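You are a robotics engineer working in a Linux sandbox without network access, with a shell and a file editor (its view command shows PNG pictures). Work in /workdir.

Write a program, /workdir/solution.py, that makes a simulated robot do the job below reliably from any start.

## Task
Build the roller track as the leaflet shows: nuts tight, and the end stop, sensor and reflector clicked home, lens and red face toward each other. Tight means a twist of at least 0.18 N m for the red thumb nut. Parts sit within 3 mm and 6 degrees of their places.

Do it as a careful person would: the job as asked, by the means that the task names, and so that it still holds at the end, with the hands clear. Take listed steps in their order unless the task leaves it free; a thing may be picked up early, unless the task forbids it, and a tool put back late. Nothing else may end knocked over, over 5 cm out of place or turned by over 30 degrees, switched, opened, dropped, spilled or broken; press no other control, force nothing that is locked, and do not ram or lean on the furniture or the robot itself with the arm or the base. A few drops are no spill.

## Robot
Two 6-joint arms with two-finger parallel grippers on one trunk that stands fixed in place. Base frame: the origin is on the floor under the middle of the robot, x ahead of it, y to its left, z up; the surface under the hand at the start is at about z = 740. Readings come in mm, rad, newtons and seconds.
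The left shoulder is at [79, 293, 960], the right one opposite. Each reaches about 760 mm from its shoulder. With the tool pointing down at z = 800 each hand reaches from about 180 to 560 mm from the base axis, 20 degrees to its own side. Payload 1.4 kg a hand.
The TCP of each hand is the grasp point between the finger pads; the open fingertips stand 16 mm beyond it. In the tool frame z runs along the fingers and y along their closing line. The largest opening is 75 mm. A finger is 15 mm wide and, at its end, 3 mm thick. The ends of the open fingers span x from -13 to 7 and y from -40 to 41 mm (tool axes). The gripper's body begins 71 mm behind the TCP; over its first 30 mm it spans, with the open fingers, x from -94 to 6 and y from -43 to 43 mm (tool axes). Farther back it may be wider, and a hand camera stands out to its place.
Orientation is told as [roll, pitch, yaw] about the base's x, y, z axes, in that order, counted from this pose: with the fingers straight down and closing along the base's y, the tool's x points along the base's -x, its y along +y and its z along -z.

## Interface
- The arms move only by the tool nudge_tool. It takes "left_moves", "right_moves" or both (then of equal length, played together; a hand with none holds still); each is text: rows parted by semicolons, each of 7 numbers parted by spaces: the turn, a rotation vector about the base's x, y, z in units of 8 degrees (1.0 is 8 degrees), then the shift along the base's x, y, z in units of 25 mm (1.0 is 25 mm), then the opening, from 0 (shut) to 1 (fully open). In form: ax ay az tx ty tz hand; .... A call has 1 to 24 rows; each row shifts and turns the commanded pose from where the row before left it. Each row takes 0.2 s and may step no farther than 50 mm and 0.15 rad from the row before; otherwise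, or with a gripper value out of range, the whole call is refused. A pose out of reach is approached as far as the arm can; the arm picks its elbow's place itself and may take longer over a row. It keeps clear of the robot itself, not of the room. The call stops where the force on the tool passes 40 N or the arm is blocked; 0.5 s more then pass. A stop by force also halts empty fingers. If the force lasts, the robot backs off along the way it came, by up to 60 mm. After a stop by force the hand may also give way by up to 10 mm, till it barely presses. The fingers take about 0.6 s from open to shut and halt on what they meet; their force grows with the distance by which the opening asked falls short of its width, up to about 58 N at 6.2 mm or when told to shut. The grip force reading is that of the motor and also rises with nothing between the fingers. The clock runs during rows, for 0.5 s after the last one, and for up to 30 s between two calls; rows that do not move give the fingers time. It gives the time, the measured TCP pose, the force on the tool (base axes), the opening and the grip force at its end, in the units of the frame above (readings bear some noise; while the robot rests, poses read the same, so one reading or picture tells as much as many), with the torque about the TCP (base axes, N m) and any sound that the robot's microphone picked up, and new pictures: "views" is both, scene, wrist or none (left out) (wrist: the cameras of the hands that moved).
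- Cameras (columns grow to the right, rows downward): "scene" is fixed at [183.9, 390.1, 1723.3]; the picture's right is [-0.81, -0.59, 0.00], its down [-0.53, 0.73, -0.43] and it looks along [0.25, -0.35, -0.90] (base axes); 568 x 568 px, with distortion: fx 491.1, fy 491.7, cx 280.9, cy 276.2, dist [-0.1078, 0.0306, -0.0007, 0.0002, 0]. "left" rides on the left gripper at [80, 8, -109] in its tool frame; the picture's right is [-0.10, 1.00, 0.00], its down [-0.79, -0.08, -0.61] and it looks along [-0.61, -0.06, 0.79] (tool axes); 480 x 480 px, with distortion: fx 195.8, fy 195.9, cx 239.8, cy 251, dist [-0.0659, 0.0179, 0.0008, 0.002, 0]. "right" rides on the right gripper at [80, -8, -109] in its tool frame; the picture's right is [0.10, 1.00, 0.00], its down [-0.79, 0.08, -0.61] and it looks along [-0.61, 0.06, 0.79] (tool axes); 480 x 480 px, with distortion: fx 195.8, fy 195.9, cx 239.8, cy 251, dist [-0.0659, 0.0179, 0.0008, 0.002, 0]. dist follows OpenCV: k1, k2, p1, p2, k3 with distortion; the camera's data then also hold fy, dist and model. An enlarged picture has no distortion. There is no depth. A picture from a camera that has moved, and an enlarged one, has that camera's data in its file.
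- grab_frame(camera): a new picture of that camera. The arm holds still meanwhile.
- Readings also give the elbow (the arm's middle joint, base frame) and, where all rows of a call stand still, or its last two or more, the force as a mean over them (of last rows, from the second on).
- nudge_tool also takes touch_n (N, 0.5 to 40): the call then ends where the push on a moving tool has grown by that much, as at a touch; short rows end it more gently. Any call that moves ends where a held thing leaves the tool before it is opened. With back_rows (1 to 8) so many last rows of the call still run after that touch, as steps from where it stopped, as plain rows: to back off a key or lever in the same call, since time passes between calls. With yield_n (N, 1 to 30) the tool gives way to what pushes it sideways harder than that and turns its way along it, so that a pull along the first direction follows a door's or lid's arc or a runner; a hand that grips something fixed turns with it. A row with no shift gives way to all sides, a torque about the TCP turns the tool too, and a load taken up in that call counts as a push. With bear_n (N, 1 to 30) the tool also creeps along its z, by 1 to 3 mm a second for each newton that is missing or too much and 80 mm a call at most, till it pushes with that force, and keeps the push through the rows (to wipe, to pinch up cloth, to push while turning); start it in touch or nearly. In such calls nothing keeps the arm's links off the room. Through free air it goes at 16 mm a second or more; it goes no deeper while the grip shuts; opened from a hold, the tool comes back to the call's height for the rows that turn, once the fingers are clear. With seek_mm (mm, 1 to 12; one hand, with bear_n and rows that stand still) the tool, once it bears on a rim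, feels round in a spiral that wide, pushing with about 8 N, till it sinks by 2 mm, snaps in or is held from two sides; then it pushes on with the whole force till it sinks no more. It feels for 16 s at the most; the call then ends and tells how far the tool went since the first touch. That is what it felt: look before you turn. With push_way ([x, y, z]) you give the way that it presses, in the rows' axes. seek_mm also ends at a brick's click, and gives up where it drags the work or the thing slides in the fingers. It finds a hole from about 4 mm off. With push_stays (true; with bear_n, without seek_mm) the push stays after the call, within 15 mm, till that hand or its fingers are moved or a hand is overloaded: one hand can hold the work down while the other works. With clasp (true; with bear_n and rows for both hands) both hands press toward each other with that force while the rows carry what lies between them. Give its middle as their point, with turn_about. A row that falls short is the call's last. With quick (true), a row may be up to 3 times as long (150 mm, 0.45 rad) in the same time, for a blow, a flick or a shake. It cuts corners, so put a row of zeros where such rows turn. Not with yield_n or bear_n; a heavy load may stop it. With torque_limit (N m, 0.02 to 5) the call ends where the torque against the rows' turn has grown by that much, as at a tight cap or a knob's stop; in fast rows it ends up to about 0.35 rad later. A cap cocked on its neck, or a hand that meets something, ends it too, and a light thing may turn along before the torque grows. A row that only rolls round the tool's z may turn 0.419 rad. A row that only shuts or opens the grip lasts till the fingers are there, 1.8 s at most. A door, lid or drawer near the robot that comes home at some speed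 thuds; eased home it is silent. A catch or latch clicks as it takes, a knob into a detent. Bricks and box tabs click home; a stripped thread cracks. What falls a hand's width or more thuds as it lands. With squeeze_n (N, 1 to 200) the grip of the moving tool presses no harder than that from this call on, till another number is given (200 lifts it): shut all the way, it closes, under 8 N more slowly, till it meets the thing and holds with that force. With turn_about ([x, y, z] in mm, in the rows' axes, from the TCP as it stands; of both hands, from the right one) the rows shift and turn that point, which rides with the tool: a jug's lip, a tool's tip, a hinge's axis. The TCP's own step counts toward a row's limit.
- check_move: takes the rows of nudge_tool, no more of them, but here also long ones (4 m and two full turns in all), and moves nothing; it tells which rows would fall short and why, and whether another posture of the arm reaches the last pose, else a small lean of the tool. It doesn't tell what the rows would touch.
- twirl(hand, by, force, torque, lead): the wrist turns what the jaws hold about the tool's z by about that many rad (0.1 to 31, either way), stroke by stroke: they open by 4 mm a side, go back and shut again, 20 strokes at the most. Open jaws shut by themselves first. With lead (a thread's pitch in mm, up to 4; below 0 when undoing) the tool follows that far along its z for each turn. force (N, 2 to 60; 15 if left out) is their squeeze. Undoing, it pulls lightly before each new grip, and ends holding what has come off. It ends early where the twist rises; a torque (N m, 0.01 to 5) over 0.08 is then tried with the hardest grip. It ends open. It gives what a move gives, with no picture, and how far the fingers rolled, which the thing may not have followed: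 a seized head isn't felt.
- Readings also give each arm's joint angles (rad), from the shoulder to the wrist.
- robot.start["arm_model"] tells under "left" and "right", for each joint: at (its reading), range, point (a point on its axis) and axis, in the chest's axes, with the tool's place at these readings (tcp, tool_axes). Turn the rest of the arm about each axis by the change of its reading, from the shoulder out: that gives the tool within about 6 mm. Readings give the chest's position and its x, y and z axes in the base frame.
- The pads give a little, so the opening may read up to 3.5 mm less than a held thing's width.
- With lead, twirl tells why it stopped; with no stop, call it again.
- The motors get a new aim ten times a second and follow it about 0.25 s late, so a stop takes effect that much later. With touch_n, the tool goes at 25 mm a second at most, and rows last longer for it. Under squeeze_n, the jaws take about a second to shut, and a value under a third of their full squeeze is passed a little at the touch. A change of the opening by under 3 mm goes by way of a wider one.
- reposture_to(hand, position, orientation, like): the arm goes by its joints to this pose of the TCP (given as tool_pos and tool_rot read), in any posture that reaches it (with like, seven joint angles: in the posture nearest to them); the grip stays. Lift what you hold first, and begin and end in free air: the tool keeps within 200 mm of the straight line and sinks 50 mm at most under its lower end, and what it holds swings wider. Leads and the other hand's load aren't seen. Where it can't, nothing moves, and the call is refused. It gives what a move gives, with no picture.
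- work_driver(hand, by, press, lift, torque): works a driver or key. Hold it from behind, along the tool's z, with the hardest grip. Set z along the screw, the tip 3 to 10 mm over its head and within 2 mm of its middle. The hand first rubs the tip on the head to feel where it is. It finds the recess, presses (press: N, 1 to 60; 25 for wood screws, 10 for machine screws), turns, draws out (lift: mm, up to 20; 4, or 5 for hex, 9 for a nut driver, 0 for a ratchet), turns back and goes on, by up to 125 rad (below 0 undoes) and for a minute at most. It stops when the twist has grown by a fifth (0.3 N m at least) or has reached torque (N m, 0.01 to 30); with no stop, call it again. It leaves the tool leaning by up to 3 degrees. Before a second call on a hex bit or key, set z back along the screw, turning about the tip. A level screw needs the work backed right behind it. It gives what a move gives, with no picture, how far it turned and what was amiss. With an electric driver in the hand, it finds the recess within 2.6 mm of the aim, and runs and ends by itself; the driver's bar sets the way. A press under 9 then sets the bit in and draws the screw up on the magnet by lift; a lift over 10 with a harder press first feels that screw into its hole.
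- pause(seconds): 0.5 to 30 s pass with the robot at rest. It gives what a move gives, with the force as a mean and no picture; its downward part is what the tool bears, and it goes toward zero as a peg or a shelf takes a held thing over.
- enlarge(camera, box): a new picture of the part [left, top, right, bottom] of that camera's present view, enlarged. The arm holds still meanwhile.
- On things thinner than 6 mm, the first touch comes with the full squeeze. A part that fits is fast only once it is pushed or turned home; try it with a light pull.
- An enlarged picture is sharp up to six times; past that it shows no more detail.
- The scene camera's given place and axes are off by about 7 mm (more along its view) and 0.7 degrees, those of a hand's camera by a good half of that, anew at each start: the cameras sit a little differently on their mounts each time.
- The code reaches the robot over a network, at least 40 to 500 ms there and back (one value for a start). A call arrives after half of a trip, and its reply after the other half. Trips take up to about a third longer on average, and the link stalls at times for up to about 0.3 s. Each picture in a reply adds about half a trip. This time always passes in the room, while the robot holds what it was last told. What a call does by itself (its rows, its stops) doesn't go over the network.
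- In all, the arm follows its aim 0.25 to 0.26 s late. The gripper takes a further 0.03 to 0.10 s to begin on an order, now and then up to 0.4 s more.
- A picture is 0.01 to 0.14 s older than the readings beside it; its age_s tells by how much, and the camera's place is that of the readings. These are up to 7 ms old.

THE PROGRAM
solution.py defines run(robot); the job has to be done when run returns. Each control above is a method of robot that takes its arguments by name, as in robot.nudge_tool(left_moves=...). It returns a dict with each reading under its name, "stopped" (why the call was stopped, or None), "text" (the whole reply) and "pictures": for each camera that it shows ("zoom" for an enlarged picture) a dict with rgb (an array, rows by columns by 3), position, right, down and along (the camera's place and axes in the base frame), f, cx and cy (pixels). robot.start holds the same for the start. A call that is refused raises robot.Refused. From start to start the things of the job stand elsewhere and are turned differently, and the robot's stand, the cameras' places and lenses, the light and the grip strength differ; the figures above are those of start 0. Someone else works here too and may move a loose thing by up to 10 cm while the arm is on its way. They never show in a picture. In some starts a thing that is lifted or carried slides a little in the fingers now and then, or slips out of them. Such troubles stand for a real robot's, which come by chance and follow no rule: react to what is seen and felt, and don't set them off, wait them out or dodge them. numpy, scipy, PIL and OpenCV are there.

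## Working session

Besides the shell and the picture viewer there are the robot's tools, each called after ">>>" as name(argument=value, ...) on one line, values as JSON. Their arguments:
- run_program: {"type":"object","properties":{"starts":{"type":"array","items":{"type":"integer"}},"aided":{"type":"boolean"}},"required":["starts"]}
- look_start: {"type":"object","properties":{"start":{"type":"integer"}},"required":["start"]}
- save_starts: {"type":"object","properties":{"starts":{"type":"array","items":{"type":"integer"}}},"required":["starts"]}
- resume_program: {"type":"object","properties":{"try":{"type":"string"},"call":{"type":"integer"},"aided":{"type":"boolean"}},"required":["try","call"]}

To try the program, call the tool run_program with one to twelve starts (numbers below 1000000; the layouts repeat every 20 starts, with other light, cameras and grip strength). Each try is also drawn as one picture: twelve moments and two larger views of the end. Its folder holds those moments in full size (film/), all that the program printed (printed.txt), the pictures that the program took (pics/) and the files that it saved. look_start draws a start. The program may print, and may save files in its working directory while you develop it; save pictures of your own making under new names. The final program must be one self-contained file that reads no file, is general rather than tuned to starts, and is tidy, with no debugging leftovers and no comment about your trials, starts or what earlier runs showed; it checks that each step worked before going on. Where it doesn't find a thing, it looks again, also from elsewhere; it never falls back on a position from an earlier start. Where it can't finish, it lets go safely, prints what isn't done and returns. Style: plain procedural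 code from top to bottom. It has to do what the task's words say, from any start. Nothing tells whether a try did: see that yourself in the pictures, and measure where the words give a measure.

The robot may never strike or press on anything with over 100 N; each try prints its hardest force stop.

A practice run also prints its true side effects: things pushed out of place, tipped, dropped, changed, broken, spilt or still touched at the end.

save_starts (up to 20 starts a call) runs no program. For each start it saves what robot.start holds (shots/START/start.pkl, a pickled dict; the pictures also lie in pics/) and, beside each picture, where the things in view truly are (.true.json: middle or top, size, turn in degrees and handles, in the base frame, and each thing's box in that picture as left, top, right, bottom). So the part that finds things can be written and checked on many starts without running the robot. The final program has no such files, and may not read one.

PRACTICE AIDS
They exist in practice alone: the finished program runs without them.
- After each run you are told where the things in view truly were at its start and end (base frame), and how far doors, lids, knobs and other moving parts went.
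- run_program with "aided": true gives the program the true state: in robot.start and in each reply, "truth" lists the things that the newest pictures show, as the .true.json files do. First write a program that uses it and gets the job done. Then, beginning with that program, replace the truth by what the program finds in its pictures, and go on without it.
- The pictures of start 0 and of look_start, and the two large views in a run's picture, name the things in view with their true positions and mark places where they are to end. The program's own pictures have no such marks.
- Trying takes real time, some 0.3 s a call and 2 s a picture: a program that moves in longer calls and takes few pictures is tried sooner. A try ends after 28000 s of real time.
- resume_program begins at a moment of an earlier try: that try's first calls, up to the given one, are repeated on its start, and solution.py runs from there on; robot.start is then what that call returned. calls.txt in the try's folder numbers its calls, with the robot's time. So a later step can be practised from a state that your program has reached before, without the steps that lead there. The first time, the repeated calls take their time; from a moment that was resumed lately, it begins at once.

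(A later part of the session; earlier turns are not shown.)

```bash
cd /workdir && cat src/h_plan.py src/i_handle.py src/j_steps.py
```

```text
# ---------------------------------------------------------------- planning grips and places

def clearance(model, points):
    """About the least distance from the points to a model; below zero inside it."""
    least = 1e3
    for solid in model['solids']:
        near = points[((points - solid['centre']) ** 2).sum(1) < (solid['reach'] + 45) ** 2]
        if len(near) and 'planes' in solid:
            least = min(least, (near @ solid['planes'][:, :3].T + solid['planes'][:, 3]).max(1).min())
        elif len(near):
            along = (near - solid['centre']) @ solid['axis']
            out = np.linalg.norm(near - solid['centre'] - along[:, None] * solid['axis'], axis=1)
            least = min(least, np.maximum(np.abs(along) - solid['half'], out - solid['radius']).min())
    return least


def room(model, T, but=()):
    """How near a model at the pose T comes to each thing round it."""
    points, gaps = apply(T, model['points'][::4]), {}
    for name in things():
        if name not in but:
            pose, shape = where(name), frames[name]['model']
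            theirs = apply(pose, shape['points'][::4])
            if np.all(theirs.min(0) < points.max(0) + 45) and np.all(theirs.max(0) > points.min(0) - 45):
                gaps[name] = min(clearance(shape, apply(inverse(pose), points)), clearance(model, apply(inverse(T), theirs)))
    return gaps


def hand_room(T, opening, but, lift=90):
    """How near the hand comes to each thing on its way down to the tool pose T."""
    model = gripper_model(opening)
    gaps = {'table': apply(T, model['points'])[:, 2].min() - where('table')[2, 3]}
    for height in np.arange(0, lift + 1, 30):
        for name, distance in room(model, shift(0, 0, height) @ T, but).items():
            gaps[name] = min(distance, gaps.get(name, 1e3))
    return gaps


def make_grip(point, turn, pitch, back, width, final=False, cost=0.0, lean=0, spare=6):
    """A way to hold a thing at a point of it, which lies by back beyond the TCP."""
    pose = shift(*point) @ rot_z(turn) @ rot_x(lean) @ rot_y(-pitch) @ TOOL_DOWN @ shift(0, 0, -back)
    return {'pose': pose, 'width': width, 'opening': width + 2 * spare, 'final': final, 'cost': cost + (pitch / 50) ** 2}


def bar_grips(height, back):
    """Across a rail or strip; the final ones leave a hole in sight of the hand's camera."""
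    grips = [make_grip((-30 * way, 0, height), 90 - 90 * way, 0, back, 16, True) for way in (1, -1)]
    return grips + [make_grip((x, 0, height), turn, pitch, back, 16, cost=0.5 + abs(x) / 40)
                    for x in (0, 30, -30, 60, -60) for turn in (0, 180) for pitch in (0, 15, 30, 40, 50)]


def rail_grips():
    """Rails that are too far to take across are fetched by a tooth, with the fingers in its notches."""
    return bar_grips(22, 6) + [make_grip((x, 0, 32), turn, pitch, 13, 25.8, cost=1 + abs(x) / 40, spare=1.3)
                               for x in NOTCHES[1:] - 16 for turn in (90, -90) for pitch in range(0, 66, 5)]


def strip_grips():
    return bar_grips(8, 12) + [make_grip((-30 * way, 0, 7), 90 - 90 * way, 0, 14.5, 16, True, (lean / 14) ** 2, lean, 4)
                               for way in (1, -1) for lean in (-20, -15, -8, 8, 15, 20)]


def nut_grips():
    return [make_grip((0, 0, 9.5), turn, pitch, 11, 25.4, pitch == 0) for turn in range(0, 360, 15) for pitch in (0, 15, 30, 40, 47, 52)]


def roller_grips():
    return [make_grip((0, 0, 0), turn, pitch, 10, 18, True, spare=3.5) for turn in (0, 180) for pitch in (0, 10, 20, 30, 40)]


def post_grips(point, widths):
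    """Round the head of a standing thing, whose widths across the four ways of closing are given."""
    return [make_grip(point, turn + skew, pitch, 6, width * (1 + abs(skew) / 90), pitch <= 30 and not skew, abs(skew) / 10, spare=7)
            for turn, width in widths.items() for pitch in (0, 10, 20, 30, 45, 55, 65, 72) for skew in (0, 15, -15, 30, -30)]


GRIPS = {'rail': rail_grips(), 'strip': strip_grips(), 'nut': nut_grips(), 'steel': roller_grips(), 'orange': roller_grips(),
         'sensor': post_grips((-1, 0, 66), {0: 19.2, 180: 19.2, 90: 23, -90: 23}),
         'reflector': post_grips((0.5, 0, 68), {0: 22.8, 180: 22.8, 90: 10.7, -90: 10.7}),
         'stop': post_grips((0, 0, 48), {0: 8, 180: 8})}


def hold_costs(hand, poses, grips, lift):
    """For each pose of a thing and each grip, how awkward it is to hold the thing there and to lift it."""
    tools = np.array(poses)[:, None] @ np.array([grip['pose'] for grip in grips])
    return np.maximum(strain(hand, tools), strain(hand, shift(0, 0, lift) @ tools)) + [grip['cost'] / 2 for grip in grips]


def holdable(name, pose, grip, margin=0.5):
    return min(hand_room(pose @ grip['pose'], grip['opening'], [name]).values()) > margin


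def holds(name, poses, lift, final, most):
    """The best ways to hold a thing at any of these poses, as (cost, hand, grip, pose)."""
    grips = [grip for grip in GRIPS[kind_of(name)] if grip['final'] or not final]
    options = []
    for hand in HANDS:
        costs = hold_costs(hand, poses, grips, lift)
        options += [(costs[:, k].min(), hand, grip, poses[costs[:, k].argmin()]) for k, grip in enumerate(grips)]
    found = []
    for option in sorted(options, key=lambda option: option[0]):
        if option[0] < np.inf and len(found) < most and holdable(name, option[3], option[2]):
            found.append(option)
    return found


def direct_plan(name, endings, pose=None):
    """The hand and grip that take a thing from where it lies straight to one of the endings, or None."""
    pose = where(name) if pose is None else pose
    costs = [2 * cost + hold_costs(hand, [pose], [grip], 25)[0, 0] for cost, hand, grip, _ in endings]
    for k in np.argsort(costs):
        if costs[k] < np.inf and holdable(name, pose, endings[k][2]):
            return endings[k][1:3]
    return None


def on_the_table(model, pose, margin=20):
    points = apply(inverse(where('table')) @ pose, model['points'][::4]) * (1, 1, 0) - (0, 0, 15)
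    planes = frames['table']['model']['solids'][0]['planes']
    return (points @ planes[:, :3].T + planes[:, 3])[:, np.abs(planes[:, 2]) < 0.5].max() < -margin


def spots(name):
    """Poses in which a thing might be set down."""
    level, turns = where('table')[2, 3], range(0, 360, 15)
    poses = [shift(x, y, level) @ rot_z(turn) for x in range(310, 620, 20) for y in range(-560, 561, 20) for turn in turns]
    if kind_of(name) == 'rail':
        poses += [where('plate') @ shift(-5, y, PLATE_TOP) @ rot_z(turn) for y in (0, 15, -15) for turn in (0, 180)]
    return np.array(poses)


def free_spot(name, pose, keep_out):
    """Whether a thing can lie at this pose, well clear of others and of the bodies in keep_out."""
    model = frames[name]['model']
    if any(clearance(shape, apply(inverse(T) @ pose, model['points'][::4])) < 30 for shape, T in keep_out):
        return False
    if pose[2, 3] > where('table')[2, 3] + 5:
        return min(room(model, shift(0, 0, 20) @ pose, [name]).values(), default=1e3) > 12
    return on_the_table(model, pose) and min(room(model, pose, [name]).values(), default=1e3) > 22


def best_spot(name, beginnings, endings, keep_out=()):
    """The hand, grip and spot to set a thing down with one of the beginnings, so that one of the endings can take it up."""
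    poses, firsts, seconds = spots(name), [], []
    for options, costs in ((beginnings, firsts), (endings, seconds)):
        costs += [cost + hold_costs(hand, poses, [grip], 25)[:, 0] for cost, hand, grip, _ in options]
    firsts, seconds = np.array(firsts), np.array(seconds)
    totals = firsts.min(0) + seconds.min(0) + np.linalg.norm(poses[:, :3, 3] - where(name)[:3, 3], axis=1) / 400
    tested = {}
    for k in np.argsort(totals)[:np.isfinite(totals).sum()]:
        key = (*poses[k, :3, 3], round(yaw_of(poses[k])) % 180 if kind_of(name) in ('rail', 'strip') else 0)
        if key not in tested:
            tested[key] = free_spot(name, poses[k], keep_out)
        _, hand, grip, _ = beginnings[firsts[:, k].argmin()]
        if tested[key] and holdable(name, poses[k], grip) and holdable(name, poses[k], endings[seconds[:, k].argmin()][2]):
            return hand, grip, poses[k]
    return None


# ---------------------------------------------------------------- taking up and setting down

def look(hand, names, focus=()):
    """Measures things with a hand's camera, also enlarged round each group of points in focus.

    Returns the view and, for each thing, whether it is as expected (None if out of sight)."""
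    view = snap(hand)
    views = [view] + [zoom(view, None, points) for points in focus]
    seen = {}
    for name in names:
        results = [measure(each, name) for each in views]
        seen[name] = True if True in results else False if False in results else None
    return view, seen


def points_near(name, place, radius):
    points = apply(where(name), frames[name]['model']['points'])
    distance = np.linalg.norm(points - place, axis=1)
    return points[distance < max(radius, distance.min() + 10)]


def face_forward(hand, name):
    """Finds which way the sensor's lens or the reflector's red face looks."""
    view = zoom(snap(hand), name, frames[name]['model']['points'])
    start, parent, scores = frames[name]['pose'], frames[name]['parent'], {}
    for turn in range(0, 360, 30) if view else ():
        put(name, parent, start @ rot_z(turn), (2, 2, 1, 0.01, 0.01, 0.15))
        fit = try_fit(view, name)
        scores[turn] = likeness(view, frames[name]['model'], fit['pose']) + 0.2 * fit['share']
    note('facing', name, scores)
    put(name, parent, start @ rot_z(max(scores, key=scores.get, default=0)), (2, 2, 1, 0.01, 0.01, 0.15))
    if not measure(view, name):
        raise Trouble(f'the {name} cannot be made out')


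def find_again(hand, name):
    """Looks for a thing that is not where it was: from here, from higher up, then over the whole table."""
    last = where(name) if name in things() else frames[name]['pose']
    views = [snap(hand)]
    follow({hand: line(hand, where(hand), raised(hand, where(hand), 70))})
    views.append(snap(hand))
    if not (find(name, views, last) or find(name, survey([hand])) or find(name, survey())):
        raise Trouble(f'the {name} is lost')


def fingertips(T):
    return apply(T, [(x, 0, 16) for x in (-5.3, 5.7)])


def take_up(hand, name, grip):
    """Takes a thing up and measures how it sits in the fingers."""
    def goal(height):
        return shift(0, 0, height) @ where(name) @ grip['pose']

    def check():
        if not look(hand, [name], [points_near(name, goal(0)[:3, 3], 35)])[1][name]:
            find_again(hand, name)
            raise Trouble(f'the {name} had moved')

    over = apply(where(name), frames[name]['model']['points'])[:, 2].max() + 4 - fingertips(goal(0))[:, 2].min()
    leeway = (grip['opening'] - grip['width']) / 2
    travel(hand, raised(hand, goal(0), over + 35), grip['opening'])
    check()
    for _ in range(5):
        slide(hand, goal(over))
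        check()
        miss = inverse(goal(over)) @ where(hand)
        note('miss', name, gap(miss, np.eye(4)))
        if abs(miss[1, 3]) < leeway / 3 and np.linalg.norm(miss[:3, 3]) < 2:
            break
    for _ in range(3):
        slide(hand, goal(0), 8)
        check()
        miss = inverse(goal(0)) @ where(hand)
        note('miss', name, gap(miss, np.eye(4)))
        if np.linalg.norm(miss[:3, 3]) < 1.2:
            break
    set_fingers({hand: 0})
    note('width', name, arms[hand]['width'])
    tie(name, hand)
    arms[hand]['holds'] = name
    lean = abs(grip['pose'][2, 1])
    doubt(name, (1, 1.5, 1, 0.03 + lean, 0.03, 0.03))
    slide(hand, raised(hand, where(hand), 25), 8)
    look_at_held(hand)


def look_at_held(hand, others=(), focus=()):
    """Measures the held thing, which may have slid, and other things with it."""
    name = arms[hand]['holds']
    for wide in (0.15, 2, 6):
        doubt(name, wide * np.array([1, 0.3, 1, 0.005, 0.03, 0.005]))
        seen = look(hand, [name, *others], focus or [points_near(name, where(hand)[:3, 3], 35)])[1]
        if seen[name]:
            note('held', name, relative(name, hand))
            return seen
    raise Trouble(f'the {name} is not in the fingers')


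def tool_for(hand, pose, height=0):
    """The tool's pose that has the held thing so high over this pose."""
    return shift(0, 0, height) @ pose @ inverse(relative(arms[hand]['holds'], hand))


def let_go(hand, parent, spare=5):
    name = arms[hand]['holds']
    set_fingers({hand: arms[hand]['width'] + 2 * spare})
    tie(name, parent)
    arms[hand]['holds'] = None
    doubt(name, (1, 1, 1, 0.01, 0.01, 0.01))
    relax([hand])
    slide(hand, raised(hand, where(hand), 45), 10)


def set_down(hand, pose):
    name = arms[hand]['holds']
    travel(hand, raised(hand, tool_for(hand, pose), 40))
    look_at_held(hand, ['plate'])
    slide(hand, tool_for(hand, pose, 4))
    slide(hand, tool_for(hand, pose), 4, force=-2 * UP)
    note('landed', name, gap(where(name), pose))
    let_go(hand, 'table')
    lay(name, inverse(where('table')) @ pose)
    if not look(hand, [name], [points_near(name, pose[:3, 3], 35)])[1][name]:
        find_again(hand, name)


# ---------------------------------------------------------------- the leaflet's steps

STUDS = [(x, y) for y in (STUD_Y, -STUD_Y) for x in both(STUD_X)]
TWIRL_REACH = 475.0


def reach_to(point):
    return min(np.hypot(point[0] - 60, point[1] - y) for y in both(300))


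def plate_goal():
    """The nearest place of the plate where a hand can turn a nut on each stud."""
    for pull in range(0, 260, 5):
        goal = shift(-pull, 0, 0) @ where('plate')
        if max(reach_to(apply(goal, (*stud, 0))) for stud in STUDS) < TWIRL_REACH:
            break
    return goal


def draw_plate(goal):
    """Draws the plate over the table by its two near studs."""
    start, grips = where('plate'), {}
    for hand in HANDS:
        options = [make_grip((-SIDE[hand] * STUD_X, -STUD_Y, 48), 90, pitch, 6, 6, spare=10) for pitch in range(10, 50, 5)]
        grips[hand] = options[hold_costs(hand, [start, goal], options, 40).sum(0).argmin()]['pose']
    for height in (70, 35, 0):
        follow({hand: route(hand, shift(0, 0, height) @ where('plate') @ grips[hand]) for hand in HANDS}, 36 if height > 50 else 12, 26)
        for hand in HANDS:
            if not look(hand, ['plate'])[1]['plate']:
                raise Trouble('the plate is not where it was')
    set_fingers({hand: 0 for hand in HANDS})
    pushes = {hand: push_for(hand, 5 * unit(goal[:3, 3] - start[:3, 3])) for hand in HANDS}
    for _ in range(12):
        now = where('plate')
        left = gap(goal, now)
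        note('plate', left)
        if np.linalg.norm(left[:2]) < 4:
            break
        aim = nudged(now, left * min(1, 40 / np.linalg.norm(left[:2])))
        held = {hand: relative(hand, 'plate') for hand in HANDS}
        paths = {hand: line(hand, where(hand), aim @ inverse(now) @ where(hand)) for hand in HANDS}
        follow(paths, 6, pushes=pushes)
        pushes = {hand: pushes[hand] + 0.8 * (paths[hand][-1] - true_joints(hand)) for hand in HANDS}
        moved = np.mean([where(hand)[:3, 3] - (now @ held[hand])[:3, 3] for hand in HANDS], axis=0)
        lay('plate', inverse(where('table')) @ shift(*moved[:2]) @ now)
        for hand in HANDS:
            look(hand, ['plate'])
    relax(HANDS)
    set_fingers({hand: 26 for hand in HANDS})
    relax(HANDS)
    follow({hand: line(hand, where(hand), raised(hand, where(hand), 70)) for hand in HANDS}, 12)
    lay('plate', frames['plate']['pose'])
    for hand in HANDS:
        look(hand, ['plate'])


def park(name, endings, keep_out=()):
    beginnings = holds(name, [where(name)], 20, False, 8)
    plan = beginnings and best_spot(name, beginnings, endings, keep_out)
    if not plan:
        raise Trouble(f'no way to fetch the {name}')
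    hand, grip, spot = plan
    take_up(hand, name, grip)
    set_down(hand, spot)


def clear_way(model, T, but):
    for name, distance in room(model, T, but).items():
        if name in LOOSE and distance < 15:
            park(name, [(0, hand, grip, None) for hand in HANDS for grip in GRIPS[kind_of(name)] if grip['final']], [(model, T)])


def bring_plate():
    goal = plate_goal()
    swept = new_model()
    corners = [(x, y, z) for x in both(170) for y in both(108) for z in (0, 100)]
    add_hull(swept, np.vstack([apply(T, corners) for T in (where('plate'), goal)]), GREY)
    swept['points'] = np.vstack([apply(T, MODELS['plate']['points']) for T in (where('plate'), goal)])
    clear_way(swept, np.eye(4), ['plate'])
    draw_plate(goal)


def fetch(name, places, lift):
    """Takes a thing up so that it can go to one of its places on the plate; returns the hand and that place."""
    for _ in range(4):
        endings = holds(name, [where('plate') @ place for place in places], lift, True, 30)
        plan = direct_plan(name, endings)
        if plan:
            hand, grip = plan
            take_up(hand, name, grip)
            return hand, min(places, key=lambda place: strain(hand, tool_for(hand, where('plate') @ place)))
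        park(name, endings)
    raise Trouble(f'the {name} does not come within reach')


def misses(name, place, points):
    """How far points of a thing are from where they belong, in the plate's axes."""
    return apply(relative(name, 'plate'), points) - apply(place, points)


def line_up(hand, place, points, heights, tolerance):
    """Lowers the held thing in steps to just over its place, till the points are over theirs."""
    name = arms[hand]['holds']
    for k in range(len(heights) + 5):
        height = heights[min(k, len(heights) - 1)]
        goal = tool_for(hand, where('plate') @ place, height)
        if k:
            slide(hand, goal)
        else:
            travel(hand, goal)
        ahead = apply(where(name), points)
        ahead = ahead[np.linalg.norm(ahead - where(hand + ' camera')[:3, 3], axis=1).argmin()]
        look_at_held(hand, ['plate'], [ahead + 20 * np.vstack([np.eye(3), -np.eye(3), -2 * UP])])
        miss = misses(name, place, points)
        note('line', name, height, miss)
        if k >= len(heights) - 1 and np.linalg.norm(miss[:, :2], axis=1).max() < tolerance:
            return


def fit_bar(name, y, z):
    """Slides a rail or strip down over two studs."""
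    holes = [(x, 0, 0) for x in both(STUD_X)]
    entry = STUD_TOP - z
    hand, place = fetch(name, [shift(0, y, z) @ rot_z(turn) for turn in (0, 180)], entry + 8)
    checkpoint(name + ' held')
    for _ in range(4):
        line_up(hand, place, holes, (entry + 22, entry + 10, entry + 3), 0.45)
        slide(hand, tool_for(hand, where('plate') @ place, entry - 7), 4, force=-2 * UP)
        look_at_held(hand, ['plate'])
        miss = misses(name, place, holes)
        note('line', name, -1, miss)
        if miss[:, 2].max() < entry - 3:
            break
    for height in ((entry - 7) / 2, 0):
        slide(hand, tool_for(hand, where('plate') @ place, height), 6, force=-4 * UP)
        look_at_held(hand, ['plate'])
        note('line', name, -2, misses(name, place, holes))
    let_go(hand, 'plate')
    look(hand, [name, 'plate'])
    note('line', name, -3, misses(name, place, holes))


def nearest(kind):
    """The loose thing of a kind that is easiest to reach."""
    return min((name for name in things(kind) if name not in session['fitted']), key=lambda name: reach_to(where(name)[:3, 3]))
```

```bash
cd /workdir && cat src/z_dev.py dev/s2.py; cat runs/013_start0/log.txt | cut -c1-200 | head -250
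```

```text
import pickle, time, traceback, os
np.set_printoptions(precision=2, suppress=True, linewidth=200)
DEV = {'calls': 0, 'log': [], 'time': 0, 'pics': 0, 'last': None, 'out': None}
def say(*a):
    line = f"{DEV['calls']:4d} {DEV['time']:6.1f} " + ' '.join(str(x) for x in a)
    if DEV['out']: DEV['out'].write(line + '\n'); DEV['out'].flush()
def dev_overlay(view, name, fit):
    if DEV['last'] is None or DEV['last'][0] is not view:
        dev_flush()
        DEV['last'] = [view, cv2.resize(view['rgb'].astype(np.uint8)[..., ::-1], (720, 720), interpolation=cv2.INTER_CUBIC), DEV['pics']]
        DEV['pics'] += 1
    im, k = DEV['last'][1], 720 / view['size'][0]
    if name in frames and frames[name]['model']:
        pts = edge_samples(view, frames[name]['model'], fit['pose'], surroundings(view, name), 6)[0]
        for x, y in np.round((project(view, apply(fit['pose'], pts)) + .5) * k - .5).astype(int):
            if 0 <= x < 720 and 0 <= y < 720: im[y:y + 2, x:x + 2] = (0, 255, 0) if fit['share'] >= 0.6 else (255, 0, 255)
    return DEV['last'][2]
def dev_flush():
    if DEV['last'] is not None:
        os.makedirs('ov', exist_ok=True); cv2.imwrite(f"ov/{DEV['last'][2]:04d}.jpg", DEV['last'][1], [cv2.IMWRITE_JPEG_QUALITY, 85])
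def note(kind, *a):
    if not DEV['out'] or kind == 'map': return
    if kind == 'fit':
        view, name, fit = a
        if 'fitted' in session:
            say('  fit', name, 'ov%d' % dev_overlay(view, name, fit), 'share %.2f n %d surprise %.1f' % (fit['share'], fit['count'], fit['surprise']))
    elif kind == 'reply':
        if a[0]['stopped']: say('STOPPED', a[0]['stopped'])
    elif kind == 'arrive':
        hand, before, goal, pushes = a; arm = arms[hand]
        DEV['log'].append((DEV['calls'], hand, before, goal, true_joints(hand), arm['aim'].copy(), arm['read'].copy(), arm['way'].copy(), bool(pushes)))
        say('  arrive', hand[0], 'push' if pushes else 'free', 'move', np.round(gap(forward(hand, goal), forward(hand, before))[:3]), 'off', gap(where(hand), forward(hand, goal))[:3], 'dq', np.round(1000 * (true_joints(hand) - goal)).astype(int), 'F', arm['force'])
    elif kind == 'held': say(kind, a[0], a[1][:3, 3], np.round(Rotation.from_matrix(a[1][:3, :3]).as_euler('xyz', degrees=True), 1))
    elif kind == 'candidate': say(kind, a[0], '%.2f' % a[1], a[2][:2, 3], np.array(a[3]))
    else: say(kind, *[np.round(x, 2).tolist() if isinstance(x, np.ndarray) else x for x in a])
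def checkpoint(label):
    if DEV['out']:
        say('CHECKPOINT', label); os.makedirs('ck', exist_ok=True)
        slim = {k: {**f, 'model': (f['model'] if k == 'table' else bool(f['model']))} for k, f in frames.items()}
        pickle.dump((slim, arms, {k: v for k, v in session.items() if k != 'robot'}, DEV['calls']), open(f"ck/{DEV['calls']}.pkl", 'wb'))
def dev_load(path):
    f, a, s, calls = pickle.load(open(path, 'rb'))
    frames.clear(); frames.update({k: {**v, 'model': v['model'] if k == 'table' else MODELS[kind_of(k)] if v['model'] else None} for k, v in f.items()})
    arms.update(a); session.update(s); DEV['calls'] = calls
class Counted:
    def __init__(s, robot): s.robot, s.start = robot, robot.start
    def __getattr__(s, k):
        def f(**kw):
            r = getattr(s.robot, k)(**kw); DEV['calls'] += 1; DEV['time'] = r.get('time_s', DEV['time'])
            if k not in ('nudge_tool', 'grab_frame', 'enlarge'): say('CALL', k, kw, '->', r['stopped'], '|', r['text'][:300].replace('\n', ' / '))
            return r
        return f
def dev_run(robot, main, resume=None):
    DEV['out'] = open('log.txt', 'w'); t = time.time()
    robot = Counted(robot)
    try:
        if resume:
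            dev_load(resume); session['robot'] = robot
        main(robot)
    except Exception:
        say(traceback.format_exc()); print(traceback.format_exc()[-700:])
    dev_flush(); pickle.dump(DEV['log'], open('arrive.pkl', 'wb')); print('real %.0f s' % (time.time() - t))
def main(robot):
    begin(robot); find_everything(); session['fitted'] = []
    checkpoint('surveyed')
    bring_plate()
    checkpoint('plate')
    for y in (STUD_Y, -STUD_Y):
        name = nearest('rail'); fit_bar(name, y, PLATE_TOP); session['fitted'].append(name)
        checkpoint(name)
def run(robot): dev_run(robot, main)
   1    2.7   arrive l free move [ 21.  89. 117.] off [-1.34  0.62  0.25] dq [ 1 -8  8 -3  5  1] F [ 0.7 -0.3 -2.8]
   1    2.7   arrive r free move [ 97. 175.  63.] off [0.66 0.95 0.5 ] dq [ 2 -1  0 -4  1  6] F [-0.1 -0.9 -2.4]
   4    7.3   arrive l free move [ 29. -81. -95.] off [ 2.73 -2.62  1.77] dq [  1   3 -12  -3  -7  -1] F [-2.   1.7 -0.5]
   4    7.3   arrive r free move [ 27.  79. -96.] off [ 0.53  0.23 -0.43] dq [-1  1  0 -1 -3 -5] F [-6.5 -4.  -3.2]
   7   11.3   arrive l free move [ 47. -17. -62.] off [-2.    0.51 -1.9 ] dq [ 0  1  3  6 -3 -3] F [ 4.2 -2.1  1.3]
   7   11.3   arrive r free move [ 49.  20. -60.] off [-2.2  -0.51 -1.81] dq [4 2 2 7 6 1] F [ 3.2  2.6 -0.7]
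  10   15.7   arrive l free move [-98.   9.  12.] off [-0.    1.61 -0.55] dq [-3  4 -4  7  5  2] F [ 2.8 -1.5  0.3]
  10   15.7   arrive r free move [-98.  -9.  12.] off [-3.3  -2.01 -0.75] dq [-1 -7  6  9  2 -2] F [2.8 2.3 0.5]
  13   21.4   arrive l free move [130. 108.  31.] off [-1.06  0.12 -1.44] dq [  1  -6  16 -10   1   1] F [-4.5  0.7 -1.6]
  13   21.4   arrive r free move [ 133. -108.   31.] off [ 3.14  0.09 -0.04] dq [ -3   0  -2 -12  -6  -1] F [-5.7 -0.6 -3.2]
  16   27.8   arrive l free move [-19.  90.  21.] off [ 0.47  0.83 -0.61] dq [ 0  2  0 -2  2 -3] F [3.8 0.9 1.5]
  16   27.8   arrive r free move [-23. -90.  20.] off [ 1.16  0.67 -0.21] dq [ 3  2 -2 -2  2  2] F [ 3.5 -2.1  2. ]
  19   31.5   arrive l free move [-80.  59.  11.] off [-1.9   0.42 -0.72] dq [-2 -3  6  0  1 -4] F [3.2 0.7 0.2]
  19   31.5   arrive r free move [-81. -61.  10.] off [-0.5  -0.42  0.28] dq [-4 -2  1 -1 -6  0] F [ 4.3 -2.1  2.1]
  21   31.5 candidate plate 0.73 [542.5 -72.5] [0.8  0.96]
  21   31.5 candidate holder 0.87 [ 405. -395.] [0.69 0.93]
  21   31.5 candidate cradle 0.81 [445. 290.] [0.8]
  21   31.5 candidate rail 1 0.39 [577.5 252.5] [0.97]
  21   31.5 candidate rail 2 0.38 [692.5 210. ] [0.97]
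  21   31.5 candidate strip 1 0.76 [ 562.5 -447.5] [0.63]
  21   31.5 candidate strip 2 0.75 [ 610.  -452.5] [0.64]
  21   31.5 candidate sensor 0.81 [ 490. -365.] [0.63 0.68 0.48]
  21   31.5 candidate nut 1 0.86 [ 405. -585.] [0.88]
  21   31.5 candidate nut 2 0.82 [ 305.  -307.5] [0.88]
  21   31.5 candidate nut 3 0.81 [ 697.5 -320. ] [0.9]
  21   31.5 candidate nut 4 0.77 [ 715. -145.] [0.86]
  21   31.5 CHECKPOINT surveyed
  22   43.6   arrive l free move [  84. -396. -125.] off [-1.1  -0.33 -0.76] dq [ 1  2 -1  4  0  4] F [-1.7  1.5  1.3]
  22   43.6   arrive r free move [  98.  222. -125.] off [-0.6 -3.8  1.5] dq [-2 -9  8 -1 15 -9] F [0.  0.2 2.4]
  23   43.6   fit plate ov0 share 0.93 n 225 surprise 7.3
  24   43.6   fit plate ov1 share 0.97 n 203 surprise 3.0
  25   47.0   arrive l free move [  5.   2. -34.] off [ 1.13 -1.6   1.21] dq [  1   6 -17   8  -2  -2] F [ 0.6 -1.   1.1]
  25   47.0   arrive r free move [  1.   5. -37.] off [1.53 1.29 0.21] dq [  2   9 -16  10   1   8] F [-0.3 -0.3  1.7]
  26   47.0   fit plate ov2 share 0.95 n 221 surprise 1.8
  27   47.0   fit plate ov3 share 0.97 n 202 surprise 1.6
  28   49.9   arrive l free move [ -1.   1. -36.] off [-0.07 -0.69 -0.34] dq [  1  -4   9 -10  -1   0] F [0.8 0.  1.3]
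  28   49.9   arrive r free move [ -1.  -0. -35.] off [ 0.67  1.33 -0.02] dq [  2  -3   6 -10  -1   1] F [ 0.  -0.6  1.2]
  29   49.9   fit plate ov4 share 0.93 n 198 surprise 0.5
  30   49.9   fit plate ov5 share 0.98 n 196 surprise 1.4
  31   52.5 plate [-141.55, 1.59, 2.13, 0.0, -0.0, 0.0]
  32   55.3   arrive l push move [-40.   0.   1.] off [19.88 -1.51 -0.1 ] dq [ -6   1   0 -72  42  -5] F [ 9.3 -2.3 -0.2]
  32   55.3   arrive r push move [-40.   0.   1.] off [19.42  2.17 -0.27] dq [  2   2   1 -82  19   3] F [9.3 1.4 0.4]
  33   55.3   fit plate ov6 share 0.97 n 193 surprise 6.7
  34   55.3   fit plate ov7 share 0.99 n 193 surprise 10.0
  34   55.3 plate [-123.57, 1.24, 1.66, -0.0, -0.0, 0.01]
  35   59.3   arrive l push move [-40.   0.   0.] off [ 4.62 -0.93 -0.31] dq [  1   4  -5 -13  15   4] F [ 8.9 -1.3 -2.1]
  35   59.3   arrive r push move [-40.   0.   0.] off [ 4.68  1.24 -0.12] dq [  3   4  -3 -17   7   0] F [9.  0.3 0.3]
  36   59.3   fit plate ov8 share 0.94 n 193 surprise 1.5
  37   59.3   fit plate ov9 share 0.96 n 195 surprise 3.6
  37   59.3 plate [-89.37, 0.76, 1.45, -0.0, -0.0, 0.0]
  38   63.4   arrive l push move [-40.   0.   1.] off [ 0.45 -0.55 -0.4 ] dq [ 1  4 -5  3  4  6] F [ 8.  -1.5 -1.3]
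  38   63.4   arrive r push move [-40.   0.   1.] off [ 1.1   1.16 -0.37] dq [  0   8 -10   6  -5   2] F [8.4 1.4 1.3]
  39   63.4   fit plate ov10 share 0.96 n 190 surprise 0.6
  40   63.4   fit plate ov11 share 0.97 n 197 surprise 2.7
  40   63.4 plate [-50.81, -0.05, 1.25, -0.0, -0.01, -0.0]
  41   67.4   arrive l push move [-40.   0.   1.] off [-3.47 -0.92 -0.67] dq [  3   0   2   5 -10   2] F [ 8.1 -2.7 -2.1]
  41   67.4   arrive r push move [-40.   0.   1.] off [-2.98  0.59 -0.32] dq [ 1 -1  2  8 -7  1] F [ 8.1  2.6 -0.8]
  42   67.4   fit plate ov12 share 0.96 n 190 surprise 0.2
  43   67.4   fit plate ov13 share 0.99 n 201 surprise 2.5
  43   67.4 plate [-8.07, -0.17, 1.14, -0.0, -0.01, -0.0]
  44   70.2   arrive l push move [-8.  0.  1.] off [-2.38  0.18 -0.67] dq [ 1  1  1  5 -6 -1] F [ 7.9 -3.1 -1.3]
  44   70.2   arrive r push move [-9.  0.  1.] off [-1.71 -0.57 -0.51] dq [-3  3 -3  9 -7 -9] F [7.2 2.2 0.3]
  45   70.2   fit plate ov14 share 0.83 n 190 surprise 1.3
  46   70.2   fit plate ov15 share 0.74 n 205 surprise 4.3
  46   70.2 plate [7.72, 0.06, 1.25, -0.0, -0.0, -0.0]
  47   73.0   arrive l push move [8. 0. 1.] off [-9.52 -1.16 -0.74] dq [ 10   4  -5  31 -21  11] F [ 0.8 -0.7 -2.5]
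  47   73.0   arrive r push move [7. 0. 1.] off [-8.13 -0.94 -1.2 ] dq [ 5 -2  7 22 -2  3] F [ 2.3  0.9 -0.6]
  48   73.0   fit plate ov16 share 0.81 n 197 surprise 1.1
  49   73.0   fit plate ov17 share 0.75 n 201 surprise 2.5
  49   73.0 plate [9.33, 0.53, 1.47, -0.0, -0.0, -0.0]
  50   75.8   arrive l push move [10.  1.  1.] off [-8.66 -0.19 -1.17] dq [  7   1   3  18 -22  -3] F [ 0.1  0.8 -1.5]
  50   75.8   arrive r push move [9. 1. 1.] off [-8.54 -0.86 -1.21] dq [ 3 -1  6 24 -5  3] F [ 0.  -0.1  0.3]
  51   75.8   fit plate ov18 share 0.81 n 189 surprise 0.9
  52   75.8   fit plate ov19 share 0.76 n 200 surprise 1.6
  52   75.8 plate [9.18, 0.3, 1.55, 0.0, -0.0, -0.0]
  53   78.6   arrive l push move [9. 1. 1.] off [-8.2   0.45 -0.99] dq [  5   0   6  16 -23  -3] F [-1.9 -0.2 -1.4]
  53   78.6   arrive r push move [9. 1. 1.] off [-8.17 -0.9  -1.34] dq [  0   3   3  26 -10   0] F [-0.9  0.4  0.2]
  54   78.6   fit plate ov20 share 0.80 n 193 surprise 0.4
  55   78.6   fit plate ov21 share 0.77 n 199 surprise 2.8
  55   78.6 plate [8.67, 0.18, 1.52, 0.0, -0.0, -0.0]
  56   81.4   arrive l push move [9. 0. 1.] off [-8.   -0.23 -1.16] dq [  6   5  -1  21 -20   1] F [-0.3 -2.3 -2.3]
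  56   81.4   arrive r push move [8. 0. 1.] off [-7.46 -1.   -1.22] dq [ 2  2  4 22 -5  2] F [-1.3 -0.4  0.4]
  57   81.4   fit plate ov22 share 0.81 n 184 surprise 0.5
  58   81.4   fit plate ov23 share 0.73 n 199 surprise 2.0
  58   81.4 plate [8.01, 0.49, 1.53, 0.0, -0.0, -0.0]
  59   84.3   arrive l push move [8. 1. 1.] off [-7.57 -0.22 -1.36] dq [  8   3   3  14 -14   3] F [-3.8 -1.1 -1.4]
  59   84.3   arrive r push move [8. 1. 1.] off [-7.1  -0.98 -1.07] dq [ 0 -3 11 12 -8 -3] F [-2.5 -0.5  0.4]
  60   84.3   fit plate ov24 share 0.78 n 181 surprise 0.4
  61   84.3   fit plate ov25 share 0.76 n 198 surprise 1.7
  61   84.3 plate [7.63, 0.73, 1.49, 0.0, -0.0, -0.0]
  62   87.2   arrive l push move [8. 1. 1.] off [-7.37 -0.44 -1.65] dq [  9  -2  12   3 -11   8] F [-5.6 -0.7 -2.2]
  62   87.2   arrive r push move [7. 1. 1.] off [-6.78 -1.15 -1.06] dq [ 0  1  6 17 -6  1] F [-2.3  0.1 -0.6]
  63   87.2   fit plate ov26 share 0.77 n 183 surprise 0.4
  64   87.2   fit plate ov27 share 0.75 n 196 surprise 1.8
  64   87.2 plate [7.32, 0.83, 1.46, 0.0, -0.0, -0.0]
  65   90.0   arrive l push move [8. 1. 1.] off [-6.52 -0.61 -1.08] dq [  5   5  -1  15 -18  -4] F [-6.5 -2.6 -2.5]
  65   90.0   arrive r push move [7. 1. 1.] off [-6.24 -1.2  -1.17] dq [-1  5  2 20 -6 -1] F [-3.1 -0.6  0.2]
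  66   90.0   fit plate ov28 share 0.71 n 178 surprise 0.4
  67   90.0   fit plate ov29 share 0.84 n 180 surprise 3.9
  68   92.5   arrive l push move [0. 0. 0.] off [ 0.47 -1.29  0.23] dq [ 0  0 -2 -3 -4  1] F [-1.8  0.1 -1.2]
  68   92.5   arrive r push move [0. 0. 0.] off [0.9  0.58 0.27] dq [ 0  0 -2 -1 -2  0] F [ 0.4 -0.7  1.2]
  70   95.2   arrive l push move [0. 0. 0.] off [ 0.01  0.01 -0.01] dq [ 0  0 -1  1  0  0] F [-1.4  1.3  0.5]
  70   95.2   arrive r push move [0. 0. 0.] off [-0.07 -0.09 -0.03] dq [0 0 0 0 1 1] F [-1.4 -0.7 -0.3]
  71   97.8   arrive l free move [ 0. -0. 70.] off [ 1.41 -0.2   0.6 ] dq [ -2   6 -11   8   1   1] F [ 0.4  0.5 -1.7]
  71   97.8   arrive r free move [ 0.  0. 70.] off [-1.96 -1.15 -1.44] dq [ 0  5  1  5  2 -1] F [ 0.4  0.  -2. ]
  72   97.8   fit plate ov30 share 0.93 n 218 surprise 0.4
  73   97.8   fit plate ov31 share 0.95 n 193 surprise 2.6
  73   97.8 CHECKPOINT plate
  74  103.6   arrive r free move [ -12. -234.  100.] off [1.84 2.48 0.66] dq [11 -1 -2  1  0  1] F [ 0.1  1.3 -1.2]
  75  109.1   arrive l free move [255. 187. -35.] off [ 1.13 -3.04  2.46] dq [  7 -21  32 -26   3   1] F [-6.5  0.4  0.6]
  77  109.1   fit rail 1 ov32 share 1.00 n 112 surprise 5.0
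  77  109.1   fit rail 1 ov33 share 0.99 n 170 surprise 7.8
  78  112.1   arrive l free move [ -3.   3. -35.] off [-5.61  1.75 -7.38] dq [-3  3 23 -3  0  4] F [ 2.7 -0.4  1. ]
  80  112.1   fit rail 1 ov34 share 0.99 n 133 surprise 1.9
  80  112.1   fit rail 1 ov35 share 1.00 n 134 surprise 6.9
  80  112.1 miss rail 1 [-0.32, 5.03, 8.09, -0.02, -0.0, -0.0]
  81  114.7   arrive l free move [ 5. -0.  8.] off [4.47 1.17 2.8 ] dq [ -2  11 -32   9   1  -7] F [ 3.5 -0.4 -1.7]
  83  114.7   fit rail 1 ov36 share 1.00 n 118 surprise 1.8
  83  114.7   fit rail 1 ov37 share 1.00 n 139 surprise 3.2
  83  114.7 miss rail 1 [-1.25, -4.14, -2.58, 0.01, -0.0, 0.0]
  84  117.2   arrive l free move [-4. -1. -3.] off [3.11 1.09 4.64] dq [-3 -9  1 -6 -1  1] F [ 9.2 -0.1  0. ]
  86  117.2   fit rail 1 ov38 share 1.00 n 129 surprise 0.5
  86  117.2   fit rail 1 ov39 share 1.00 n 167 surprise 4.0
  86  117.2 miss rail 1 [-0.94, -3.13, -4.41, 0.01, 0.0, -0.0]
  87  119.7   arrive l free move [-3. -1. -4.] off [-2.51  1.1  -3.92] dq [ -2  13 -10  13  -2  -1] F [-8.6  1.2  0.6]
  89  119.7   fit rail 1 ov40 share 1.00 n 140 surprise 1.1
  89  119.7   fit rail 1 ov41 share 1.00 n 167 surprise 3.8
  89  119.7 miss rail 1 [-1.07, 1.96, 3.71, -0.01, 0.0, -0.0]
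  90  122.2   arrive l free move [ 2. -1.  4.] off [-1.51 -0.47 -3.31] dq [1 6 0 1 0 0] F [ 7.2 -0.7 -0.6]
  92  122.2   fit rail 1 ov42 share 1.00 n 136 surprise 0.6
  92  122.2   fit rail 1 ov43 share 0.99 n 169 surprise 3.2
  92  122.2 miss rail 1 [0.28, 1.75, 3.89, -0.01, -0.0, 0.0]
  93  125.3   arrive l free move [  2.   0. -22.] off [-0.05 -0.47  0.25] dq [ -1   7 -14  11  -5  -1] F [1.7 0.  1.4]
  95  125.3   fit rail 1 ov44 share 0.98 n 144 surprise 0.2
  95  125.3   fit rail 1 ov45 share 0.98 n 168 surprise 4.2
  95  125.3 miss rail 1 [0.87, 0.06, 0.02, -0.0, 0.0, 0.0]
  96  127.9 width rail 1 15.8
  97  130.1   arrive l free move [ 0.  0. 25.] off [-0.12  0.4  -2.93] dq [ -1  -2  16 -16   0   0] F [ 1.2 -0.3 -4.3]
  99  130.1   fit rail 1 ov46 share 1.00 n 110 surprise 0.5
  99  130.1   fit rail 1 ov47 share 1.00 n 46 surprise 3.3
  99  130.1 held rail 1 [-30.94   0.16  27.24] [ 179.8    0.2 -179.9]
 101  141.2   arrive l free move [-206. -277.   30.] off [ 0.14  3.89 -0.25] dq [ -5 -14  29 -12   2   3] F [ 0.1 -0.6  0.6]
 103  141.2   fit rail 1 ov48 share 1.00 n 102 surprise 1.3
 103  141.2   fit rail 1 ov49 share 1.00 n 46 surprise 1.7
 103  141.2   fit plate ov50 share 0.73 n 196 surprise 3.0
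 103  141.2   fit plate ov51 share 0.00 n 0 surprise 0.0
 103  141.2 held rail 1 [-30.94   0.04  27.34] [ 179.7    0.3 -179.9]
 104  144.3   arrive l free move [  1.  -5. -34.] off [-0.88  1.67 -1.42] dq [-1  7 -7 10 -1 -1] F [-2.   4.5  1.3]
 105  145.8   arrive l push move [ 1. -2. -3.] off [-0.65  0.03  1.05] dq [ 1 -8 11 -6  0  0] F [ 6.4 -7.9  1.2]
 105  145.8 landed rail 1 [-0.64, -0.02, 1.11, -0.0, -0.0, -0.0]
 107  148.2   arrive l push move [0. 0. 0.] off [-0.04  0.03  0.36] dq [ 0  0 -1  2  0  0] F [ 0.6 -0.4  0.4]
 108  150.7   arrive l free move [-0. -0. 45.] off [ 2.29 -2.84  4.1 ] dq [  0  -4 -11  -1   0   0] F [-0.2  0.5 -1.9]
 110  150.7   fit rail 1 ov52 share 1.00 n 134 surprise 0.6
 110  150.7   fit rail 1 ov53 share 1.00 n 154 surprise 2.5
 112  159.0   arrive l free move [-68. 511. 135.] off [ 0.04 -1.23  3.31] dq [  3 -15   3   0  -1   1] F [4.6 2.1 2.2]
 113  164.2   arrive r free move [  63.  331. -126.] off [-0.49 -0.05 -1.3 ] dq [-3 -1  5 -6 -8  0] F [-0.2  0.3  1.3]
 115  164.2   fit rail 1 ov54 share 0.86 n 125 surprise 2.0
 115  164.2   fit rail 1 ov55 share 0.79 n 168 surprise 10.2
 116  167.2   arrive r free move [  2.  -0. -32.] off [-1.2   0.08  0.82] dq [ 0 -4  2  3 -6  1] F [ 0.2 -0.1  2.7]
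 118  167.2   fit rail 1 ov56 share 0.80 n 149 surprise 1.2
 118  167.2   fit rail 1 ov57 share 0.76 n 166 surprise 6.6
 118  167.2 miss rail 1 [0.35, 1.96, 0.34, -0.01, -0.0, 0.0]
 119  169.5   arrive r free move [2. 0. 0.] off [-0.49 -1.62 -2.27] dq [ 0  6  3 -2  6 -1] F [-3.2 -3.9  0.8]
 121  169.5   fit rail 1 ov58 share 0.79 n 151 surprise 1.5
 121  169.5   fit rail 1 ov59 share 0.52 n 87 surprise 2.1
 121  169.5 miss rail 1 [1.37, 0.53, 1.81, -0.0, 0.01, -0.0]
 122  171.9   arrive r free move [1. 1. 2.] off [-0.64  0.59 -0.21] dq [ 3 -1  2 -2  0  0] F [ 1.2  1.6 -1.4]
 124  171.9   fit rail 1 ov60 share 0.79 n 156 surprise 0.4
 124  171.9   fit rail 1 ov61 share 0.50 n 88 surprise 3.5
 124  171.9 miss rail 1 [-0.57, 0.83, 0.05, 0.0, 0.0, -0.0]
 125  175.3   arrive r free move [  1.  -1. -26.] off [ 2.41 -0.56  0.98] dq [-7 -4  0 -5 -3 -1] F [-0.5  1.   1.3]
 127  175.3   fit rail 1 ov62 share 0.66 n 61 surprise 0.7
 127  175.3   fit rail 1 ov63 share 0.34 n 50 surprise 6.3
 127  175.3 miss rail 1 [-0.25, -2.32, -1.33, 0.01, -0.01, 0.0]
 128  177.7   arrive r free move [-2. -0. -1.] off [-0.2   0.17 -1.3 ] dq [ 0  5 -3  0 -2  2] F [ 1.1 -0.2  1.6]
 130  177.7   fit rail 1 ov64 share 0.79 n 106 surprise 0.4
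 130  177.7   fit rail 1 ov65 share 0.34 n 71 surprise 3.5
 130  177.7 miss rail 1 [-0.01, 0.39, 1.52, -0.0, -0.0, 0.0]
 131  180.0   arrive r free move [ 0. -0.  2.] off [-0.9  -1.03 -1.22] dq [-1  4  0  4 -1 -6] F [ 2.8  0.8 -1.9]
 133  180.0   fit rail 1 ov66 share 0.71 n 68 surprise 0.3
 133  180.0   fit rail 1 ov67 share 0.36 n 73 surprise 5.9
 133  180.0 miss rail 1 [0.71, 0.65, 1.13, -0.01, 0.0, -0.01]
 134  182.5 width rail 1 15.5
 135  184.8   arrive r free move [ 0.  0. 25.] off [-1.1  -0.63 -1.65] dq [ 2  1  7 -6  4 -1] F [-0.1  0.5 -3.7]
 137  184.8   fit rail 1 ov68 share 0.81 n 105 surprise 2.6
 137  184.8   fit rail 1 ov69 share 0.24 n 34 surprise 2.2
 137  184.8 held rail 1 [-29.73  -1.89  24.89] [-179.9   -1.1    0.3]
 137  184.8 CHECKPOINT rail 1 held
 138  189.2   arrive r free move [77. -5. 56.] off [-1.48 -0.78  0.31] dq [ 2 -5  9 -3  5  8] F [0.  0.  1.4]
 140  189.2   fit rail 1 ov70 share 0.80 n 106 surprise 0.1
 140  189.2   fit rail 1 ov71 share 0.86 n 73 surprise 4.3
 140  189.2   fit plate ov72 share 0.74 n 272 surprise 9.4
 140  189.2   fit plate ov73 share 0.70 n 181 surprise 3.6
 140  189.2 held rail 1 [-29.37  -1.06  24.79] [179.9  -0.8   0.3]
 140  189.2 line rail 1 80.0 [[5.25, -2.92, 75.8], [5.19, -4.45, 81.21]]
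 141  192.0   arrive r free move [  4.   5. -11.] off [-0.13 -0.22 -0.58] dq [-1  6 -7  8 -2 -4] F [1.5 0.8 0.2]
 143  192.0   fit rail 1 ov74 share 0.81 n 105 surprise 1.0
 143  192.0   fit rail 1 ov75 share 0.94 n 65 surprise 3.8
 143  192.0   fit plate ov76 share 0.76 n 266 surprise 3.3
 143  192.0   fit plate ov77 share 0.06 n 17 surprise 0.1
 143  192.0 held rail 1 [-29.29  -0.98  24.6 ] [-180.    -0.8    0.2]
 143  192.0 line rail 1 68.0 [[0.9, -1.47, 65.87], [0.9, -0.49, 66.34]]
 144  194.5   arrive r free move [ 0.  1. -5.] off [-0.61 -0.06 -0.93] dq [ 1 -2  7 -6  1 -1] F [ 1.  -0.5 -0.3]
 146  194.5   fit rail 1 ov78 share 0.82 n 103 surprise 1.0
 146  194.5   fit rail 1 ov79 share 0.94 n 65 surprise 3.4
 146  194.5   fit plate ov80 share 0.74 n 256 surprise 0.8
 146  194.5   fit plate ov81 share 1.00 n 14 surprise 3.8
 146  194.5 held rail 1 [-29.24  -0.87  24.5 ] [-179.9   -0.8    0.2]
 146  194.5 line rail 1 61.0 [[1.26, -1.24, 59.63], [1.25, -0.83, 60.05]]
 147  196.9   arrive r free move [1. 1. 1.] off [-1.43  0.77  0.09] dq [ 3 -2  3  2 -2 -1] F [-4.4 -3.6 -0.6]
 149  196.9   fit rail 1 ov82 share 0.81 n 101 surprise 1.0
 149  196.9   fit rail 1 ov83 share 0.94 n 65 surprise 2.6
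 149  196.9   fit plate ov84 share 0.73 n 237 surprise 1.2
 149  196.9   fit plate ov85 share 0.73 n 11 surprise 1.9
 149  196.9 held rail 1 [-29.23  -0.84  24.44] [-179.9   -0.8    0.2]
 149  196.9 line rail 1 61.0 [[-0.95, -2.04, 61.37], [-0.96, -1.06, 60.94]]
 150  199.6   arrive r free move [ 1. -1. -0.] off [ 0.01  0.54 -0.33] dq [ 1  2 -3  2 -1 -1] F [-4.5 -2.1 -1.6]
 152  199.6   fit rail 1 ov86 share 0.82 n 103 surprise 1.2
 152  199.6   fit rail 1 ov87 share 0.94 n 65 surprise 2.8
 152  199.6   fit plate ov88 share 0.73 n 228 surprise 1.0
 152  199.6   fit plate ov89 share 1.00 n 11 surprise 2.4
 152  199.6 held rail 1 [-29.24  -0.82  24.44] [-179.9   -0.8    0.2]
 152  199.6 line rail 1 61.0 [[-0.94, -0.84, 60.61], [-0.94, -0.34, 60.43]]
 153  202.2   arrive r free move [ 0. -1.  0.] off [0.1  0.32 0.28] dq [ 0  2 -4  3  0  5] F [ 3.5  2.5 -1.5]
 155  202.2   fit rail 1 ov90 share 0.81 n 101 surprise 1.2
 155  202.2   fit rail 1 ov91 share 0.94 n 64 surprise 2.6
 155  202.2   fit plate ov92 share 0.74 n 236 surprise 0.3
 155  202.2   fit plate ov93 share 1.00 n 13 surprise 3.3
 155  202.2 held rail 1 [-29.26  -0.8   24.43] [-179.9   -0.8    0.2]
 155  202.2 line rail 1 61.0 [[-0.21, 0.43, 61.16], [-0.21, -0.82, 61.22]]
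 156  204.7   arrive r free move [ 0. -0. -0.] off [0.73 0.18 0.2 ] dq [ 0 -1  1 -4  2  5] F [ 8.4  5.3 -0.9]
 158  204.7   fit rail 1 ov94 share 0.81 n 101 surprise 1.2
 158  204.7   fit rail 1 ov95 share 0.94 n 64 surprise 2.7
 158  204.7   fit plate ov96 share 0.74 n 236 surprise 2.3
 158  204.7   fit plate ov97 share 1.00 n 12 surprise 3.0
 158  204.7 held rail 1 [-29.27  -0.77  24.4 ] [-179.9   -0.8    0.2]
 158  204.7 line rail 1 61.0 [[0.19, 0.41, 60.24], [0.19, -0.67, 60.35]]
 159  207.2   arrive r free move [0. 0. 1.] off [ 0.17 -0.89  1.47] dq [-2 -3 -1  5  1 -3] F [-1.1  0.  -2.7]
 161  207.2   fit rail 1 ov98 share 0.82 n 102 surprise 1.1
 161  207.2   fit rail 1 ov99 share 0.94 n 64 surprise 2.5
 161  207.2   fit plate ov100 share 0.75 n 251 surprise 1.0
 161  207.2   fit plate ov101 share 1.00 n 13 surprise 2.1
 161  207.2 held rail 1 [-29.26  -0.77  24.4 ] [-179.9   -0.8    0.2]
 161  207.2 line rail 1 61.0 [[0.6, 0.15, 63.22], [0.6, 0.55, 63.16]]
 162  210.6   arrive r push move [ -1.   1. -12.] off [-0.21  0.81  5.74] dq [  0  -5 -16  23  -5   2] F [2.6 1.3 6.4]
 164  210.6   fit rail 1 ov102 share 0.82 n 102 surprise 1.1
 164  210.6   fit rail 1 ov103 share 0.60 n 40 surprise 1.4
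 164  210.6   fit plate ov104 share 0.75 n 234 surprise 3.0
 164  210.6   fit plate ov105 share 1.00 n 69 surprise 1.0
 164  210.6 held rail 1 [-29.34  -0.75  24.42] [-179.8   -0.9    0.3]
```

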